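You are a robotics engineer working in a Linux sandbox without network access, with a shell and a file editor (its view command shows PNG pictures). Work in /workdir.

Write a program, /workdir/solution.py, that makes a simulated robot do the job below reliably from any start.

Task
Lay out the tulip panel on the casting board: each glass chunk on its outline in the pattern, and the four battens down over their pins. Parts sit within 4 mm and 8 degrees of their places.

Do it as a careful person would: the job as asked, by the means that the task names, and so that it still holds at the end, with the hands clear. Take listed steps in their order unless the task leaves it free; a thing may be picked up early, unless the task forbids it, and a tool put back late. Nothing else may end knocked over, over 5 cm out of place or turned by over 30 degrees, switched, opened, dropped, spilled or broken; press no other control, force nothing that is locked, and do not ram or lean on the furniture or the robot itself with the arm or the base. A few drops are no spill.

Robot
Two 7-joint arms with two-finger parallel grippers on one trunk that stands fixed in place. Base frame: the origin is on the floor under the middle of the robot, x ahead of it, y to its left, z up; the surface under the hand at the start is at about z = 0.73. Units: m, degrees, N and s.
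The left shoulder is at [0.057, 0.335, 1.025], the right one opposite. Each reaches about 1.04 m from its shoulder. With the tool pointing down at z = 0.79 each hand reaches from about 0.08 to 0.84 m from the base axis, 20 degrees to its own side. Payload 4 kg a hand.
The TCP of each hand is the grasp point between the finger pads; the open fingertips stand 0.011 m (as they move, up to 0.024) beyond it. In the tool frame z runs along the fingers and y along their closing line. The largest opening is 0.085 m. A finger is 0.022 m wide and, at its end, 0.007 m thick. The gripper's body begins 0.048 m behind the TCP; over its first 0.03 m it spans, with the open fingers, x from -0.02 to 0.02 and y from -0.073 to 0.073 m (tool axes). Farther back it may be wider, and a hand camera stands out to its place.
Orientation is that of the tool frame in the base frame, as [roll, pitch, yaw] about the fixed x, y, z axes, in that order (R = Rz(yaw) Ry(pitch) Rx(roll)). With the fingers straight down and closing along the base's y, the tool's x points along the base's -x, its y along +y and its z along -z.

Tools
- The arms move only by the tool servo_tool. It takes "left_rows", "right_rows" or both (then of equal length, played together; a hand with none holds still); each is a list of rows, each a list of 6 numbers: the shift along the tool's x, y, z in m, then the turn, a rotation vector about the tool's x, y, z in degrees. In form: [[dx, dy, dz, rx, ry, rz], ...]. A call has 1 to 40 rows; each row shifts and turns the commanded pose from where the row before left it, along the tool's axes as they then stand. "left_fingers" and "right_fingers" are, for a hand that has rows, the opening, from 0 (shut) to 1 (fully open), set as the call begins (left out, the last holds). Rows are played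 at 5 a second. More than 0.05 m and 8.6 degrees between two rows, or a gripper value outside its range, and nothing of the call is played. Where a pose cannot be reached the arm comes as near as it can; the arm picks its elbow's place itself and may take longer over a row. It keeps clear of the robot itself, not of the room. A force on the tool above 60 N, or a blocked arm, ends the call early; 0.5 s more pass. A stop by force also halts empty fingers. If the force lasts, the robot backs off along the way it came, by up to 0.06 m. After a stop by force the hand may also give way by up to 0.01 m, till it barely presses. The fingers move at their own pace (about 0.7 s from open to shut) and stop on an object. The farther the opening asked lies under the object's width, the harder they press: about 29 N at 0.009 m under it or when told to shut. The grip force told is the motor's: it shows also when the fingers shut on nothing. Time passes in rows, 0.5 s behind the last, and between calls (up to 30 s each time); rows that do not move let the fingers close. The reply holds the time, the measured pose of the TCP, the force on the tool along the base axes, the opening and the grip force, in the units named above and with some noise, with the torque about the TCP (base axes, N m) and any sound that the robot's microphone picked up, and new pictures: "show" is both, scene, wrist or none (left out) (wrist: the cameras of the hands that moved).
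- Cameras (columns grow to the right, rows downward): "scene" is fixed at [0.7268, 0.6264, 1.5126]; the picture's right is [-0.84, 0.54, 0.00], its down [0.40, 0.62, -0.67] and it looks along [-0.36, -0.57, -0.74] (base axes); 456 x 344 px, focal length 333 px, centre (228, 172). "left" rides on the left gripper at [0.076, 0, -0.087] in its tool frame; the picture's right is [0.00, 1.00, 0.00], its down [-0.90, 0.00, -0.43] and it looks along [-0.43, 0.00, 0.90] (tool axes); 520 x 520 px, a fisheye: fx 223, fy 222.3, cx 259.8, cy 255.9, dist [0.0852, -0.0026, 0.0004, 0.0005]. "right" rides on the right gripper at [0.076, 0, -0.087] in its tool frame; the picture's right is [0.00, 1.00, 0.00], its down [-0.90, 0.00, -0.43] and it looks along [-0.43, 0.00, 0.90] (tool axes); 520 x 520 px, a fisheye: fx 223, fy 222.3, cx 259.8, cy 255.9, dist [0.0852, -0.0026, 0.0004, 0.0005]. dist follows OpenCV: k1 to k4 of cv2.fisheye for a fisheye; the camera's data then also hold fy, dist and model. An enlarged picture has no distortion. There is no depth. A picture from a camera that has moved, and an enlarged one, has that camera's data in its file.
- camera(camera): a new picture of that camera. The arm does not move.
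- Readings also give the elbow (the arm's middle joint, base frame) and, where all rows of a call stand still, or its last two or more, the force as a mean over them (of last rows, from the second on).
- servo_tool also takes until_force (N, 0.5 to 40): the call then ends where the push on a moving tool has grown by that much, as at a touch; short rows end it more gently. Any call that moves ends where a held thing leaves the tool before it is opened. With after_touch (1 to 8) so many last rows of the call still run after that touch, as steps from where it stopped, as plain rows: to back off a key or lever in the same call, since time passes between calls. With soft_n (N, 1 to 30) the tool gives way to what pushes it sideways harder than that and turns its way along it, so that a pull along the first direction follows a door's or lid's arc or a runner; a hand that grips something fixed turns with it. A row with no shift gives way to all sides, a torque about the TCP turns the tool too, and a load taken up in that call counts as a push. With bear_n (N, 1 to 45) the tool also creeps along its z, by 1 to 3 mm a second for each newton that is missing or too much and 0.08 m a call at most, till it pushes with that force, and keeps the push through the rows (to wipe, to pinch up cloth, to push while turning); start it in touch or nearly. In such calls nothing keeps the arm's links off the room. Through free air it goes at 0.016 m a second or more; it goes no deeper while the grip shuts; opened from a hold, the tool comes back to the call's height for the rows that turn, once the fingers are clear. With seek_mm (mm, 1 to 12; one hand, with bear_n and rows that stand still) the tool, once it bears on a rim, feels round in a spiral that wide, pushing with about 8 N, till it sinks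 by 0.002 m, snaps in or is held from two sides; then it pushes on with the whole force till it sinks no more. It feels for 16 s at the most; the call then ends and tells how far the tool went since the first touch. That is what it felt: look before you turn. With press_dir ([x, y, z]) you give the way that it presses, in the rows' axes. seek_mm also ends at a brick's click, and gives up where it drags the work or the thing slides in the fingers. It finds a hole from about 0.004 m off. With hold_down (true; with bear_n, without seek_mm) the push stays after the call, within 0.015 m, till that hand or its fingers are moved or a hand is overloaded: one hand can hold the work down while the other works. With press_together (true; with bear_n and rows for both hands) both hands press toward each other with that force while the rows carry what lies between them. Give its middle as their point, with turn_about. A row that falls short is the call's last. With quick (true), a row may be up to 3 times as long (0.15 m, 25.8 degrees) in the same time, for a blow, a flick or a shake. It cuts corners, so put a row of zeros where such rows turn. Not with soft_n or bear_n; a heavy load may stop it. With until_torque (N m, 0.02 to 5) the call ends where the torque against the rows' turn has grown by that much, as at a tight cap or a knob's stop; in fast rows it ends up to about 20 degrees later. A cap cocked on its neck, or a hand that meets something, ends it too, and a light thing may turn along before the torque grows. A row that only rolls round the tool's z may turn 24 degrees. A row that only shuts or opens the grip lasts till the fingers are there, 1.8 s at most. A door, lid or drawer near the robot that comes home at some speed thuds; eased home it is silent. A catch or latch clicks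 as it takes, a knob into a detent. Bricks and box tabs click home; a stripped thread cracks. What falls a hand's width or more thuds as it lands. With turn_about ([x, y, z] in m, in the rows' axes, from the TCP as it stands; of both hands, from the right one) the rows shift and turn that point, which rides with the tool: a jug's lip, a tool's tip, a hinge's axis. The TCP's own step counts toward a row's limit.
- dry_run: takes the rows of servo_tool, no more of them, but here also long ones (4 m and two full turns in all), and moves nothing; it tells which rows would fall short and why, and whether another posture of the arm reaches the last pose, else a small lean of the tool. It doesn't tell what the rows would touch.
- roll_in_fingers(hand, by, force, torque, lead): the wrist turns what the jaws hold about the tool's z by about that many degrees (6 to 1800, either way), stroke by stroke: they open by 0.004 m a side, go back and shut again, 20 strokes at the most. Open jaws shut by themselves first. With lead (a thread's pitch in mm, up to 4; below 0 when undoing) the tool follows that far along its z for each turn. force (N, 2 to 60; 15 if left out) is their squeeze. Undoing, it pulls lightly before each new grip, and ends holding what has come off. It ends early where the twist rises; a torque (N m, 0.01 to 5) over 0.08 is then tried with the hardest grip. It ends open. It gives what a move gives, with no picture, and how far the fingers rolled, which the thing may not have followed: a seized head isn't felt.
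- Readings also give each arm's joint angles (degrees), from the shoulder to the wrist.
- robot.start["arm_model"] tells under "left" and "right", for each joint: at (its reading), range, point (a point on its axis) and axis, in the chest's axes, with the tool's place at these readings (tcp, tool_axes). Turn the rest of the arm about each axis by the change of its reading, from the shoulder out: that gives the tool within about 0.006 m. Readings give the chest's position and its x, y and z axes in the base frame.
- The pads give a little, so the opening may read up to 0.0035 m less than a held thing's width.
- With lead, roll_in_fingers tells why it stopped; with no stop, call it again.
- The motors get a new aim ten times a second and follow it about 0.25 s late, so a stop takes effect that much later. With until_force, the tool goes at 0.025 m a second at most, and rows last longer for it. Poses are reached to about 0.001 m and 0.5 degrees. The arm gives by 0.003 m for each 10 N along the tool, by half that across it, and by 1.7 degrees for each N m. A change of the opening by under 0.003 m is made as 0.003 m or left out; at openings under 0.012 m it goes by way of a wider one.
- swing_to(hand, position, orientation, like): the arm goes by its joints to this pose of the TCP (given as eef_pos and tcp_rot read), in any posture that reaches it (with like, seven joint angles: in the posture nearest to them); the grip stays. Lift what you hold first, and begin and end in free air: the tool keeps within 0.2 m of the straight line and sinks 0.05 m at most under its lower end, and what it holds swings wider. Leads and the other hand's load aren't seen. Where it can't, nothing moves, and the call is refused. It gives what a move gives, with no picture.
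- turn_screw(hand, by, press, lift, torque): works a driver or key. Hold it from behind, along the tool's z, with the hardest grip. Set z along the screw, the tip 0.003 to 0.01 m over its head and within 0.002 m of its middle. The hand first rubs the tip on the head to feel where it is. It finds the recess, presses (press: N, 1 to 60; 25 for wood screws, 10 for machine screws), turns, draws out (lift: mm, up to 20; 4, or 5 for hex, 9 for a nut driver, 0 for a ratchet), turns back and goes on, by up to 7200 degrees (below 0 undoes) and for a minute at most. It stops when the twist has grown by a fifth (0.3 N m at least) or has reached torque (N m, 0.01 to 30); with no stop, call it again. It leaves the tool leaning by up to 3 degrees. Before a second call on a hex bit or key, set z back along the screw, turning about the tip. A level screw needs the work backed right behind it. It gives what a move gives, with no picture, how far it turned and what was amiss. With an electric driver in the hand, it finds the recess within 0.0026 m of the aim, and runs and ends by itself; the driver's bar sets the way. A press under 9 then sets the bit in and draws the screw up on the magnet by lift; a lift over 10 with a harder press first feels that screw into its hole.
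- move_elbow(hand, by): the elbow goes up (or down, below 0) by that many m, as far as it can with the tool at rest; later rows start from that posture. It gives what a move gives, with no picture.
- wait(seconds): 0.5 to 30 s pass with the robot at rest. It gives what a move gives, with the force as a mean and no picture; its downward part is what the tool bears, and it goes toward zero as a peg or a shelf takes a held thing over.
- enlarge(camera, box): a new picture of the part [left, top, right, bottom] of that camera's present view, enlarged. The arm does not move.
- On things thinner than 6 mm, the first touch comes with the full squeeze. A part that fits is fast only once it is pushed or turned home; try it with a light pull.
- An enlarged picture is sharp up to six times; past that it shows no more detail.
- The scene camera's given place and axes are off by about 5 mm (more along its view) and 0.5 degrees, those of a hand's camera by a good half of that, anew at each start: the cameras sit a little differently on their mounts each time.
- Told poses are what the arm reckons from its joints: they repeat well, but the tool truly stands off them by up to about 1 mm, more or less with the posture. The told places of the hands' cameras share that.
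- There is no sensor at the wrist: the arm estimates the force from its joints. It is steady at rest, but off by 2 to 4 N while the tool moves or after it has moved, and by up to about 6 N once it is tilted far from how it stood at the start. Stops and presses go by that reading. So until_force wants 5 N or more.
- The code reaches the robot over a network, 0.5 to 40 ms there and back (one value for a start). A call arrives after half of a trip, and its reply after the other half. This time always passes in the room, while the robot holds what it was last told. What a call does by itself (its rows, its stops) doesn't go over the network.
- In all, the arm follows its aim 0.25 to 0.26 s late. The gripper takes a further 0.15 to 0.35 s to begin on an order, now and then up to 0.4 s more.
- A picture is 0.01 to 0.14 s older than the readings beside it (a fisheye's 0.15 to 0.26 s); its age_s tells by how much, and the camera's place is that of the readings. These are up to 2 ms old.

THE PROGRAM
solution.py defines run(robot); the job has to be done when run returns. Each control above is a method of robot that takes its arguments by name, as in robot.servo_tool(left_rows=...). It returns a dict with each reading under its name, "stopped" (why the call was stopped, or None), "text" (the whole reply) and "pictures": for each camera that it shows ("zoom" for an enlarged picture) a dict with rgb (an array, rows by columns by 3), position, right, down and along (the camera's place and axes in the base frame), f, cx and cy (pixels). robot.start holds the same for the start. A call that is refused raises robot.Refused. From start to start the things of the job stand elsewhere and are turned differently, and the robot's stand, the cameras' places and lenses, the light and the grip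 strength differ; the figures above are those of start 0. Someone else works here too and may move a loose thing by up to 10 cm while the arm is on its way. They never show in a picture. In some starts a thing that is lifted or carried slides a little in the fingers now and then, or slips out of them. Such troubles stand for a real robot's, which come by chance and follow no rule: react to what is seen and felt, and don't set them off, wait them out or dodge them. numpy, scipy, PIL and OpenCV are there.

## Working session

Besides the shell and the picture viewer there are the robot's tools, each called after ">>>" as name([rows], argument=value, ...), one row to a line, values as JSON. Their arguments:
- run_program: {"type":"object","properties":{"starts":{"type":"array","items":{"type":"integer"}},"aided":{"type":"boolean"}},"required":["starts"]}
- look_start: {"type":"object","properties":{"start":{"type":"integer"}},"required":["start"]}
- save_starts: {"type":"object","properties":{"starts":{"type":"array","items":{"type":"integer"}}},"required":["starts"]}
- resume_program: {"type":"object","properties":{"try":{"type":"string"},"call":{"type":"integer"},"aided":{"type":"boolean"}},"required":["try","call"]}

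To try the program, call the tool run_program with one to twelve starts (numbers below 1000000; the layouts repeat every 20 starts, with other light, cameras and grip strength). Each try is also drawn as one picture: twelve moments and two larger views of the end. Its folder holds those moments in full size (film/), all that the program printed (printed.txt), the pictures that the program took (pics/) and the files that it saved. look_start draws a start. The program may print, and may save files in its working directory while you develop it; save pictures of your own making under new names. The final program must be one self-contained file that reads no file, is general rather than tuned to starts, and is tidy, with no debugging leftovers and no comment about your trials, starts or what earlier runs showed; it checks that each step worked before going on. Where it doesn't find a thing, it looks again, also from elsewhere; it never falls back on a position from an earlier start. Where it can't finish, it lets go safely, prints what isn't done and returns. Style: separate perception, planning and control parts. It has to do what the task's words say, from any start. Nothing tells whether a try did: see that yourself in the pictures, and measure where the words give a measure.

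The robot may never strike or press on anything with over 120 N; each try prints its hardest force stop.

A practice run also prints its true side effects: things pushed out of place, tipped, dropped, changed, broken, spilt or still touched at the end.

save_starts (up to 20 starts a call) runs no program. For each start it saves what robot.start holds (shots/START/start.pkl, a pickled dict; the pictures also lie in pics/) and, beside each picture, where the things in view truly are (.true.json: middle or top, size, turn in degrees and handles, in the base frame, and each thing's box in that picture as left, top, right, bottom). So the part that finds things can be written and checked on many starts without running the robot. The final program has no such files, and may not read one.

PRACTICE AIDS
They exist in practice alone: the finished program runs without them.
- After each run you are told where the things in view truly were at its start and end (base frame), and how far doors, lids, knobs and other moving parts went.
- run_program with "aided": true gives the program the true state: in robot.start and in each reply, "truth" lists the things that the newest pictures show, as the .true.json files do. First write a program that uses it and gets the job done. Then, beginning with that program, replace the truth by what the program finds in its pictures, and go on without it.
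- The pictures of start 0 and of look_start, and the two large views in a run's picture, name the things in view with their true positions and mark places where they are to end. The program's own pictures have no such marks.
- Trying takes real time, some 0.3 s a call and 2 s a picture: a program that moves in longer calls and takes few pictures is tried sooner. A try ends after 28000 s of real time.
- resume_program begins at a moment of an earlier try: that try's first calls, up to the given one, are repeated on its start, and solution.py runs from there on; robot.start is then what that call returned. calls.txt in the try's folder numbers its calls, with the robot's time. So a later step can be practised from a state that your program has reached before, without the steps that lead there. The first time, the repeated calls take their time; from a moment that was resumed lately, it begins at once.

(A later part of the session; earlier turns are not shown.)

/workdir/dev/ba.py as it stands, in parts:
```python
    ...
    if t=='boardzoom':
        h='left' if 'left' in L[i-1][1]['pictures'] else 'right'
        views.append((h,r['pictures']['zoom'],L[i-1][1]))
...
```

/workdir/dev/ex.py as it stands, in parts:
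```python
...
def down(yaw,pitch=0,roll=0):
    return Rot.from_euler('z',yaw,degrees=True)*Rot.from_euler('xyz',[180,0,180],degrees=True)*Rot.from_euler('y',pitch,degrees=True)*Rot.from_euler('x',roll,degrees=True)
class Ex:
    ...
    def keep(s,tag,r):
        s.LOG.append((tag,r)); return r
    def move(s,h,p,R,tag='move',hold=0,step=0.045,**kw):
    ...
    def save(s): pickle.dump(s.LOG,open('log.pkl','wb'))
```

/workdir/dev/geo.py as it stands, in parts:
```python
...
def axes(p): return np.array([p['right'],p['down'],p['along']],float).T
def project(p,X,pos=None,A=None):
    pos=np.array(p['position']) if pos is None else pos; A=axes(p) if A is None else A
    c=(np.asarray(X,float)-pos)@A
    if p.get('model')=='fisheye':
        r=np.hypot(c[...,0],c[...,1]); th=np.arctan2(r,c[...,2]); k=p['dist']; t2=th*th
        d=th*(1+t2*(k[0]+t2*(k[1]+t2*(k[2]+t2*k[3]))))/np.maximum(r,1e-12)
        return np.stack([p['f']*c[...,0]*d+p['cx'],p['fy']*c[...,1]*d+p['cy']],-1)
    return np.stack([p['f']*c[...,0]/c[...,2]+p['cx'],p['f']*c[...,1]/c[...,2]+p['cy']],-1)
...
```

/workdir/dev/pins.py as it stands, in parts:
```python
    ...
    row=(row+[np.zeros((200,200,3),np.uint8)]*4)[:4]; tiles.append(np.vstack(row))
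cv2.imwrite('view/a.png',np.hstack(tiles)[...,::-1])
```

>>> run_program(starts=[0], aided=true)

```text
start 0: the program ran to its end; ended at 60 s after 24 calls; force stops 0; side effects: none; picture: runs/006_start0/film.png
truly, at the start (base frame, m): casting board middle [0.429, -0.07, 0.747], turned -94.0 degrees; long batten middle [0.427, -0.271, 0.752], turned 178.0 degrees; long batten middle [0.424, -0.371, 0.752], turned 178.0 degrees; short batten middle [0.425, -0.321, 0.752], turned 178.0 degrees; short batten middle [0.436, -0.44, 0.752], turned -3.0 degrees; red glass chunk middle [0.317, 0.274, 0.751], turned 83.0 degrees; pink glass chunk middle [0.587, 0.384, 0.746], turned -127.0 degrees; orange glass chunk middle [0.318, 0.145, 0.751], turned -79.0 degrees; cream glass chunk middle [0.317, 0.21, 0.751], turned -96.0 degrees; green glass chunk middle [0.416, 0.28, 0.751], turned 37.0 degrees; teal glass chunk middle [0.527, 0.245, 0.751], turned -34.0 degrees; yellow glass chunk middle [0.446, 0.195, 0.751], turned -83.0 degrees; blue glass chunk middle [0.528, 0.148, 0.751], turned -98.0 degrees; brown glass chunk middle [0.389, 0.174, 0.751], turned 90.0 degrees; purple glass chunk middle [0.321, 0.39, 0.748], turned -116.0 degrees; felt board middle [0.422, 0.243, 0.735], turned -89.0 degrees
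truly, at the end (base frame, m): casting board middle [0.429, -0.07, 0.747], turned -94.0 degrees; long batten middle [0.427, -0.271, 0.752], turned 178.0 degrees; long batten middle [0.424, -0.371, 0.752], turned 178.0 degrees; short batten middle [0.425, -0.321, 0.752], turned 178.0 degrees; short batten middle [0.436, -0.44, 0.752], turned -3.0 degrees; red glass chunk middle [0.317, 0.274, 0.751], turned 83.0 degrees; pink glass chunk middle [0.587, 0.384, 0.746], turned -127.0 degrees; orange glass chunk middle [0.318, 0.145, 0.751], turned -79.0 degrees; cream glass chunk middle [0.317, 0.21, 0.751], turned -96.0 degrees; green glass chunk middle [0.416, 0.28, 0.751], turned 37.0 degrees; teal glass chunk middle [0.527, 0.245, 0.751], turned -34.0 degrees; yellow glass chunk middle [0.446, 0.195, 0.751], turned -83.0 degrees; blue glass chunk middle [0.528, 0.148, 0.751], turned -98.0 degrees; brown glass chunk middle [0.389, 0.174, 0.751], turned 90.0 degrees; purple glass chunk middle [0.321, 0.39, 0.748], turned -116.0 degrees; felt board middle [0.422, 0.243, 0.735], turned -89.0 degrees
0.93] err mm [0.7 0.2 0.2] deg [-0.   0.2 -0. ] None 16.1 [19.9, 30.8, -8.5, 87.7, 4.8, 62.2, 60.5] [0.5, 0.3, 1.2] 0.0297
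grip left [0.5    0.0088 0.9911] err mm [-0.4  0.  -0.2] deg [-0.1  -0.21  0.05] None 17.1 [-0.3, 35.8, -8.1, 105.6, -74.6, 63.0, -43.6] [0.1, 0.7, 3.6] 0.0853
move right [ 0.5  -0.12  0.83] err mm [0.  0.2 0.2] deg [0.1 0.1 0. ] None 18.7 [21.1, 38.4, -6.6, 95.2, 5.5, 46.8, 59.9] [-0.5, 1.4, 1.5] 0.0297
grip left [0.5    0.0088 0.9911] err mm [-0.4  0.  -0.2] deg [-0.1  -0.21  0.05] None 19.6 [-0.3, 35.8, -8.1, 105.6, -74.6, 63.0, -43.6] [0.6, 1.0, 3.3] 0.0853
move right [ 0.5  -0.12  0.83] err mm [0.3 0.  0.5] deg [ 0.2 -0.  -0.1] None 23.0 [6.4, 42.3, -30.6, 94.6, 26.2, 50.3, 132.5] [-0.5, 1.2, 1.9] 0.0297
grip left [0.5    0.0088 0.9911] err mm [-0.4  0.  -0.2] deg [-0.1  -0.21  0.05] None 23.9 [-0.3, 35.8, -8.1, 105.6, -74.6, 63.0, -43.6] [0.6, 0.7, 3.1] 0.0853
move right [ 0.5 -0.2  1. ] err mm [-0.3 -0.1  0.5] deg [ 0.2 -0.  -0.1] None 25.6 [-8.6, 27.4, -38.3, 85.7, 17.2, 72.8, 148.3] [-0.6, 0.7, 2.6] 0.0297
swing left [0.3 0.  0.5] [-0.   0.2  0.2] [-20.4, 36.7, -64.1, 84.8, 33.1, 79.4, 134.4] 9.699999999999996 None time: 35.3 left_eef_pos: [0.5003, 0.2, 1.0005] left_tcp_rot: [-180.0, -0.2, -179.8] left_ft_force: [
swing left [-0.3 -0.1 -0.2] [ 0.09  0.1  -0.02] [23.7, 31.5, -15.1, 139.9, -1.9, -47.4, 132.5] 7.0 None time: 42.3 left_eef_pos: [0.4731, 0.0097, 0.9096] left_tcp_rot: [-127.6, 27.0, -149.4] left_ft_force
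move left [0.4734 0.0098 0.9098] err mm [-0.3 -0.1 -0.1] deg [ 0.09  0.1  -0.02] None 44.5 [23.7, 31.5, -15.1, 139.9, -1.9, -47.4, 132.5] [0.3, -1.0, 1.3] 0.0219
swing right [ 0.2 -0.1 -0. ] [ 0.   0.1 -0.1] [6.2, 28.8, 4.1, 98.7, -54.4, 63.8, 27.7] 6.700000000000003 None time: 51.2 left_eef_pos: [0.4731, 0.0097, 0.9097] left_tcp_rot: [-127.6, 27.0, -149.5] left_ft_force
grip right [ 0.512  -0.0834  0.9834] err mm [ 0.1  0.  -0.1] deg [ 0.   0.1 -0.1] None 52.9 [6.2, 28.8, 4.1, 98.7, -54.4, 63.8, 27.7] [-0.3, -0.7, 1.3] 0.0383
every row is in reach
grip right [ 0.512  -0.0127  0.9127] err mm [-0.5  0.1  0.1] deg [ 0.   0.1 -0.1] None 57.5 [13.0, 36.4, 1.1, 101.2, -62.6, 52.0, 32.8] [-0.1, -0.5, 1.4] 0.0383
grip right [ 0.504  -0.0127  0.9127] err mm [0.1 0.  0.4] deg [ 0.  -0.  -0.1] None 59.0 [12.9, 35.7, 0.8, 102.7, -63.1, 51.3, 33.5] [0.8, -0.2, 1.6] 0.0383
move right [ 0.512  -0.0834  0.9834] err mm [ 0.2 -0.2 -0. ] deg [-0.1  0.  -0.2] None 60.2 [6.4, 28.7, 4.5, 98.8, -54.6, 63.8, 27.8] [1.2, 1.2, -0.4] 0.0383
```

```bash
cd /workdir && cat > dev/g1.py <<'E'
import pickle,sys
sys.path.insert(0,'dev')
from geo import *
L=pickle.load(open('/workdir/runs/006_start0/log.pkl','rb'))
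G=[r for t,r in L if t=='gz']
T=[np.array([0.5,-0.12,0.93])]*3+[np.array([0.5,-0.12,0.83])]*2
def side(p,T,x0,x1,z0,z1,res,step):
    u,v=np.meshgrid(np.arange(x0,x1,res),np.arange(z1,z0,-res))
    X=T+np.stack([u,0*u,v],-1)/1000
    A=axes(p); pos=p['position']+A@np.array([0.64,-3.38,2.56])/1000; A=A@Rot.from_rotvec([-0.24,-0.24,0.21],degrees=True).as_matrix()
    m=project(p,X,pos,A).astype(np.float32)
    im=cv2.remap(p['rgb'],m[...,0],m[...,1],cv2.INTER_CUBIC); im=(255*(im/255)**0.5).astype(np.uint8)
    for x in range(x0,x1,step):
        k=int((x-x0)/res); cv2.line(im,(k,0),(k,2000),(0,160,255),1); cv2.putText(im,str(x),(k+1,10),0,0.35,(255,255,0),1)
    for z in range(z0,z1,step):
        k=int((z1-z)/res); cv2.line(im,(0,k),(2000,k),(0,160,255),1); cv2.putText(im,str(z),(1,k-2),0,0.35,(255,255,0),1)
    return im
P=[g['pictures']['zoom'] for g in G]
a=[side(P[4],T[4],-140,140,-40,280,0.5,20),side(P[3],T[3],-140,140,-40,280,0.5,20)]
b=[side(P[0],T[0],-70,70,-30,80,0.25,10),side(P[1],T[1],-70,70,-30,80,0.25,10)]
cv2.imwrite('view/a.png',np.vstack([np.hstack(a),np.hstack(b)])[...,::-1])
R=[r for t,r in L if t=='grip'][-2]
cv2.imwrite('view/b.png',np.hstack([R['pictures']['right']['rgb'],cv2.resize(R['pictures']['scene']['rgb'],(689,520))])[...,::-1])
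E
python3 dev/g1.py
```

```text
(no output)
```

View /workdir/view/a.png

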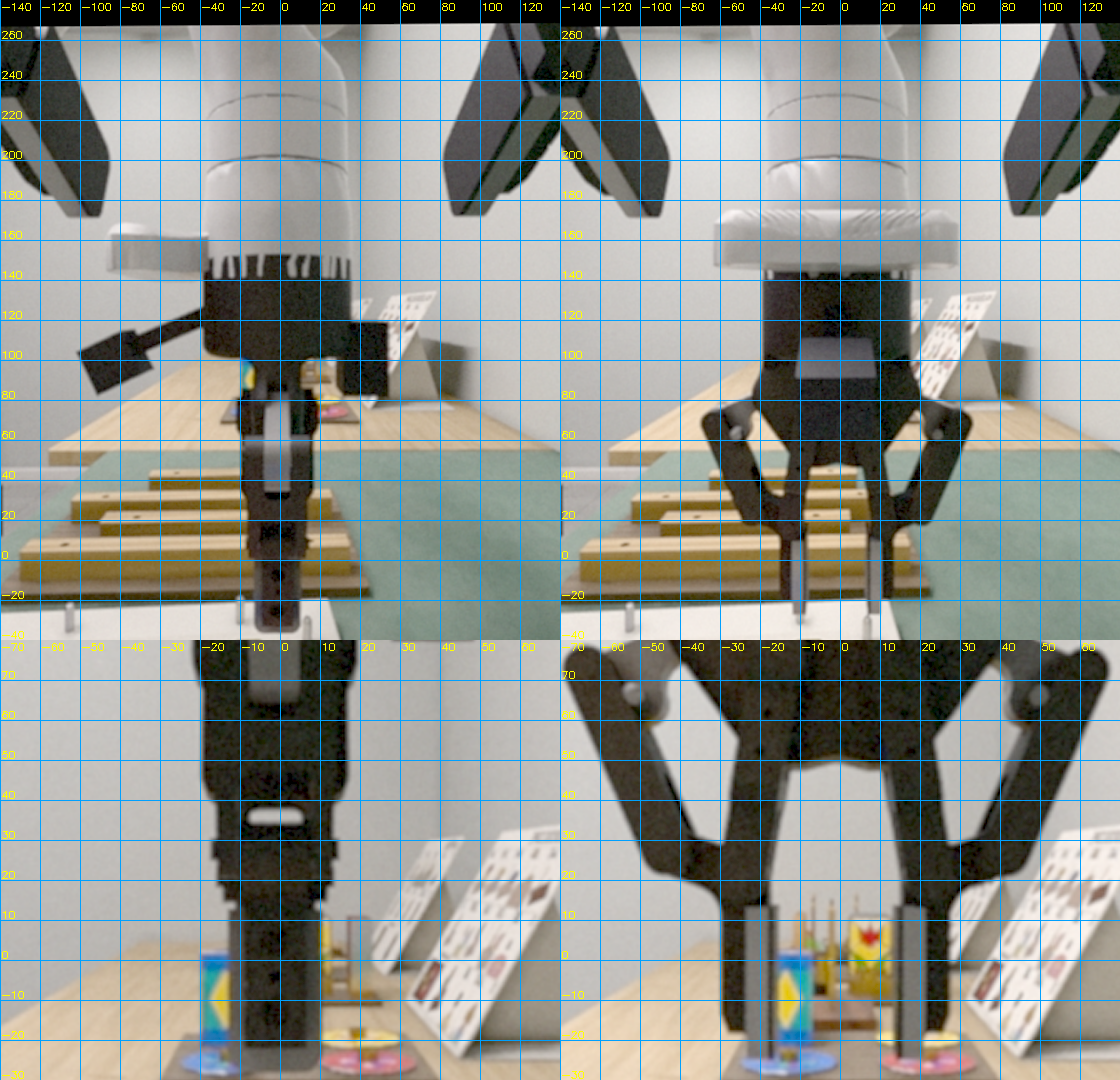

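View /workdir/view/b.png

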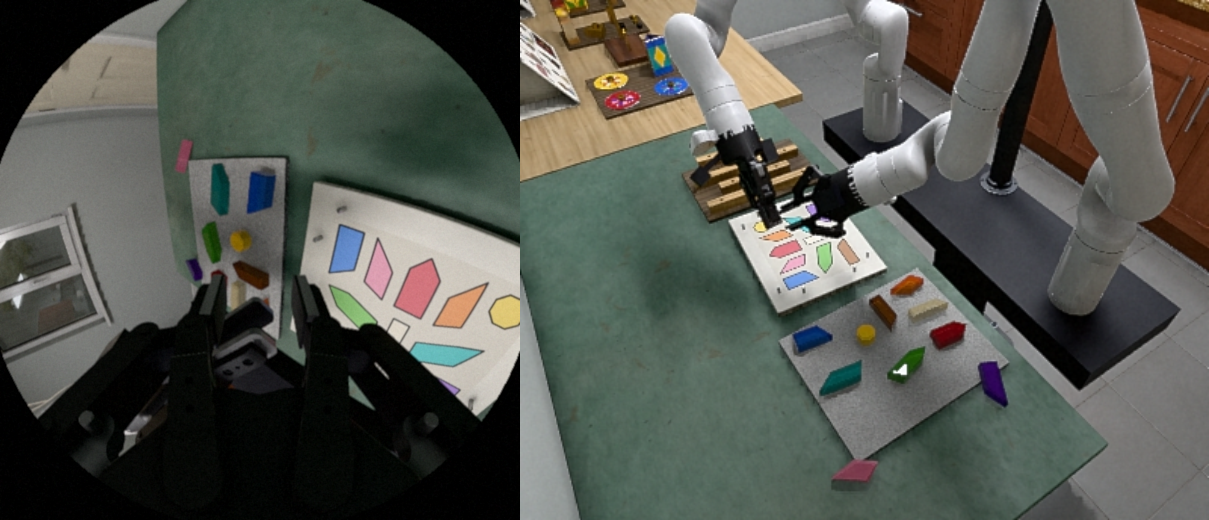

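```bash
cd /workdir && cat > solution.py <<'E'
import sys
sys.path.insert(0,'/workdir/dev')
from ex import *
def run(robot):
  e=Ex(robot); move,over,zoom=e.move,e.over,e.zoom
  try:
    M=Rot.from_euler('z',-93.8,degrees=True); B=np.array([0.429,-0.07,0])
    R=down(-93.8)
    move('right',B+M.apply([0,0.10,0.80]),R,right_fingers=0.3,hold=3)
    w=e.r['right_grip_width']
    for name,y,z0 in [('board',0.095,0.778),('table',0.18,0.760)]+[('gap%g'%g,0.118+g/1000+0.0075+w/2,0.778) for g in (1.5,3.5,5.5,7.5)]:
        P=B+M.apply([0,y,0])
        move('right',P+[0,0,0.79],R); move('right',P+[0,0,z0],R)
        r=move('right',P+[0,0,0.745],R,step=0.001,until_force=5,tag=name)
        print('##',name,r['right_eef_pos'],r['right_ft_force'],r['stopped'])
        move('right',P+[0,0,0.79],R)
    # a grip on a batten: width reading, release steps
    P=np.array([0.425,-0.321,0]); R=down(-2)
    move('right',P+[0,0,0.85],R,right_fingers=0.4); move('right',P+[0,0,0.776],R,step=0.01)
    r=move('right',P+[0,0,0.776],R,right_fingers=0.0); print(r['text'])
    r=move('right',P+[0,0,0.82],R,show='wrist',hold=2,tag='held'); print(r['text'])
    e.keep('z',robot.enlarge(camera='right',box=[160,120,360,320]))
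    move('right',P+[0,0,0.7765],R,step=0.01)
    for f in (0.25,0.29,0.33):
        r=move('right',P+[0,0,0.7765],R,right_fingers=f); print(f,r['right_grip_width'],r['right_gripper_force'])
    move('right',P+[0,0,0.9],R)
    P=np.array([0.317,0.21,0]); R=down(-6)
    move('left',P+[0,0,0.85],R,left_fingers=0.4); move('left',P+[0,0,0.776],R,step=0.01)
    r=move('left',P+[0,0,0.776],R,left_fingers=0.0); print(r['left_grip_width'])
    r=move('left',P+[0,0,0.83],R,show='wrist',hold=2,tag='held')
    e.keep('z',robot.enlarge(camera='left',box=[170,170,350,350]))
    move('right',[0.45,-0.45,1.0],down(0))
    P=B+M.apply([0,-0.0405,0]); R=down(-3.8)
    r=move('left',P+[0,0,0.83],R,show='wrist',hold=2,tag='held')
    e.keep('z',robot.enlarge(camera='left',box=[170,170,350,350]))
    move('left',P+[0,0,0.784],R,step=0.01); move('left',P+[0,0,0.784],R,left_fingers=0.3)
    r=move('left',P+[0,0,0.83],R,show='wrist',hold=2,tag='held')
    e.keep('z',robot.enlarge(camera='left',box=[170,170,350,350]))
  finally: e.save()
E
```

```text
(no output)
```

>>> run_program(starts=[0], aided=true)

```text
start 0: the program ran to its end; ended at 71 s after 47 calls; force stops 0; side effects: none; picture: runs/007_start0/film.png
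truly, at the start (base frame, m): casting board middle [0.429, -0.07, 0.747], turned -94.0 degrees; long batten middle [0.427, -0.271, 0.752], turned 178.0 degrees; long batten middle [0.424, -0.371, 0.752], turned 178.0 degrees; short batten middle [0.425, -0.321, 0.752], turned 178.0 degrees; short batten middle [0.436, -0.44, 0.752], turned -3.0 degrees; red glass chunk middle [0.317, 0.274, 0.751], turned 83.0 degrees; pink glass chunk middle [0.587, 0.384, 0.746], turned -127.0 degrees; orange glass chunk middle [0.318, 0.145, 0.751], turned -79.0 degrees; cream glass chunk middle [0.317, 0.21, 0.751], turned -96.0 degrees; green glass chunk middle [0.416, 0.28, 0.751], turned 37.0 degrees; teal glass chunk middle [0.527, 0.245, 0.751], turned -34.0 degrees; yellow glass chunk middle [0.446, 0.195, 0.751], turned -83.0 degrees; blue glass chunk middle [0.528, 0.148, 0.751], turned -98.0 degrees; brown glass chunk middle [0.389, 0.174, 0.751], turned 90.0 degrees; purple glass chunk middle [0.321, 0.39, 0.748], turned -116.0 degrees; felt board middle [0.422, 0.243, 0.735], turned -89.0 degrees
truly, at the end (base frame, m): casting board middle [0.428, -0.07, 0.747], turned -94.0 degrees; long batten middle [0.427, -0.271, 0.752], turned 178.0 degrees; long batten middle [0.424, -0.371, 0.752], turned 178.0 degrees; short batten middle [0.426, -0.321, 0.752], turned 178.0 degrees; short batten middle [0.436, -0.44, 0.752], turned -3.0 degrees; red glass chunk middle [0.317, 0.274, 0.751], turned 83.0 degrees; pink glass chunk middle [0.587, 0.384, 0.746], turned -127.0 degrees; orange glass chunk middle [0.318, 0.145, 0.751], turned -79.0 degrees; cream glass chunk middle [0.39, -0.068, 0.759], turned -94.0 degrees; green glass chunk middle [0.416, 0.28, 0.751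], turned 37.0 degrees; teal glass chunk middle [0.527, 0.245, 0.751], turned -34.0 degrees; yellow glass chunk middle [0.446, 0.195, 0.751], turned -83.0 degrees; blue glass chunk middle [0.528, 0.148, 0.751], turned -98.0 degrees; brown glass chunk middle [0.389, 0.174, 0.751], turned 90.0 degrees; purple glass chunk middle [0.321, 0.39, 0.748], turned -116.0 degrees; batten board middle [0.424, -0.346, 0.735], turned -92.0 degrees
.2669, -0.429, 1.377]
right joints allow a turn about the tool's z of: [360.0, -70.0]
chest position: [-0.0, -0.0002, 1.0247]
chest axes: [[1.0, 0.0, 0.0], [0.0, 1.0, 0.0], [0.0, 0.0, 1.0]]
move right [ 0.425  -0.321   0.7765] err mm [-0.4  0.1 -0.4] deg [ 0.11  0.3  -0.  ] None 51.7 [-19.7, 38.5, -29.2, 120.6, 37.0, 30.1, 140.9] [-0.5, 0.7, 0.7] 0.02
move right [ 0.425  -0.321   0.7765] err mm [-0.5  0.1 -0.5] deg [ 0.11  0.3  -0.  ] None 53.2 [-19.7, 38.5, -29.2, 120.7, 37.0, 30.1, 140.9] [-0.5, 0.8, 1.0] 0.0213
0.25 0.0213 0.1
move right [ 0.425  -0.321   0.7765] err mm [-0.4  0.1 -0.5] deg [ 0.11  0.3  -0.  ] None 54.5 [-19.7, 38.5, -29.2, 120.6, 37.0, 30.1, 140.9] [-0.5, 0.8, 1.1] 0.0251
0.29 0.0251 0.0
move right [ 0.425  -0.321   0.7765] err mm [-0.5  0.1 -0.5] deg [ 0.11  0.3  -0.  ] None 55.7 [-19.7, 38.5, -29.2, 120.7, 37.0, 30.1, 140.9] [-0.5, 0.8, 1.2] 0.0281
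0.33 0.0281 0.1
move right [ 0.425 -0.321  0.9  ] err mm [-0.4 -0.5 -0.5] deg [ 0.11  0.3  -0.  ] None 57.0 [-30.8, 24.9, -42.7, 113.0, 21.6, 50.4, 154.6] [-0.1, 0.4, 1.9] 0.0281
move left [0.317 0.21  0.85 ] err mm [-1.  -0.5  0.1] deg [-0.01 -0.1  -0.  ] None 58.8 [-16.5, 26.5, -54.1, 130.9, 35.7, 38.4, 122.0] [2.3, 0.0, 0.8] 0.034
move left [0.317 0.21  0.776] err mm [-0.7 -0.2 -0.2] deg [ 0.01  0.1  -0.1 ] None 61.0 [-1.4, 35.4, -35.5, 135.5, 54.8, 24.2, 105.1] [2.3, 0.3, 0.9] 0.034
move left [0.317 0.21  0.776] err mm [-1.  -0.3  1.1] deg [ 0.01  0.1  -0.1 ] None 62.1 [-1.6, 35.3, -35.8, 135.4, 54.5, 24.5, 105.3] [1.6, 0.6, 0.6] 0.02
0.02
held left [0.317 0.21  0.83 ] err mm [-0.6  0.   0.4] deg [ 0.01  0.1  -0.1 ] None 63.4 [-13.1, 29.1, -50.2, 132.2, 40.2, 35.2, 118.1] [1.4, 0.1, -0.1] 0.02
move right [ 0.45 -0.45  1.  ] err mm [-1.1 -1.3 -0.5] deg [ 0.3 -0.1 -0.2] None 64.8 [-59.8, 28.6, -63.4, 94.9, 26.3, 73.1, 171.1] [0.6, 1.1, 0.6] 0.0281
held left [ 0.3886 -0.0673  0.83  ] err mm [-0.1  0.  -0.1] deg [-0.2   0.01 -0.  ] None 67.1 [25.6, 49.3, -43.8, 88.4, 38.1, 57.9, 103.7] [2.6, -0.3, -0.1] 0.02
move left [ 0.3886 -0.0673  0.784 ] err mm [-0.6 -0.9  1.2] deg [-0.2   0.01 -0.1 ] None 68.7 [27.0, 53.0, -41.1, 90.2, 41.1, 52.7, 101.4] [2.5, -0.2, -0.1] 0.02
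move left [ 0.3886 -0.0673  0.784 ] err mm [ 0.   0.  -0.1] deg [-0.2   0.01 -0.1 ] None 69.8 [26.9, 53.1, -41.0, 90.3, 41.2, 52.5, 101.4] [2.4, -0.7, -0.3] 0.0251
held left [ 0.3886 -0.0673  0.83  ] err mm [-0.6  0.3  0.4] deg [-0.2   0.01 -0.1 ] None 71.1 [25.6, 49.2, -43.8, 88.5, 38.0, 57.9, 103.7] [1.5, -0.5, -0.7] 0.0251
```

```bash
cd /workdir && D=$(ls -d runs/*_start0 | tail -1); grep -E "^(##|0\.|right_grip|right joints|sound|stopped)" $D/printed.txt | cut -c1-200; python3 - <<E
import pickle,cv2,numpy as np
L=pickle.load(open('$D/log.pkl','rb'))
a=[list(r['pictures'].values())[0]['rgb'] for t,r in L if t=='held']; b=[r['pictures']['zoom']['rgb'] for t,r in L if t=='z']
cv2.imwrite('/workdir/view/a.png',cv2.resize(np.vstack([np.hstack(a),np.hstack(b)]),None,fx=0.75,fy=0.75,interpolation=cv2.INTER_AREA)[...,::-1])
E
```

```text
## board [0.5241, -0.0762, 0.7717] [-0.1, 0.2, 3.4] stopped in row 10 (right hand): the force on the tool changed by as much as was asked; the commanded pose now lies on the row's line, as far along a
## table [0.6086, -0.0818, 0.7539] [-1.8, 0.2, 3.1] stopped in row 12 (right hand): the force on the tool changed by as much as was asked; the commanded pose now lies on the row's line, as far along a
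## gap1.5 [0.5686, -0.0795, 0.766] [0.0, -0.1, 2.2] stopped in row 16 (right hand): the force on the tool changed by as much as was asked; the commanded pose now lies on the row's line, as far along a
## gap3.5 [0.5713, -0.0786, 0.764] [0.6, 0.3, 2.6] stopped in row 17 (right hand): the force on the tool changed by as much as was asked; the commanded pose now lies on the row's line, as far along as
## gap5.5 [0.5725, -0.08, 0.7538] [1.6, -0.1, 3.9] stopped in row 27 (right hand): the force on the tool changed by as much as was asked; the commanded pose now lies on the row's line, as far along as
## gap7.5 [0.5735, -0.0791, 0.7538] [-0.3, 0.3, 2.8] stopped in row 29 (right hand): the force on the tool changed by as much as was asked; the commanded pose now lies on the row's line, as far along 
right_grip_width: 0.02
right_gripper_force: 28.6
right joints allow a turn about the tool's z of: [360.0, -60.0]
right_grip_width: 0.02
right_gripper_force: 28.4
right joints allow a turn about the tool's z of: [360.0, -70.0]
0.25 0.0213 0.1
0.29 0.0251 0.0
0.33 0.0281 0.1
0.02
```

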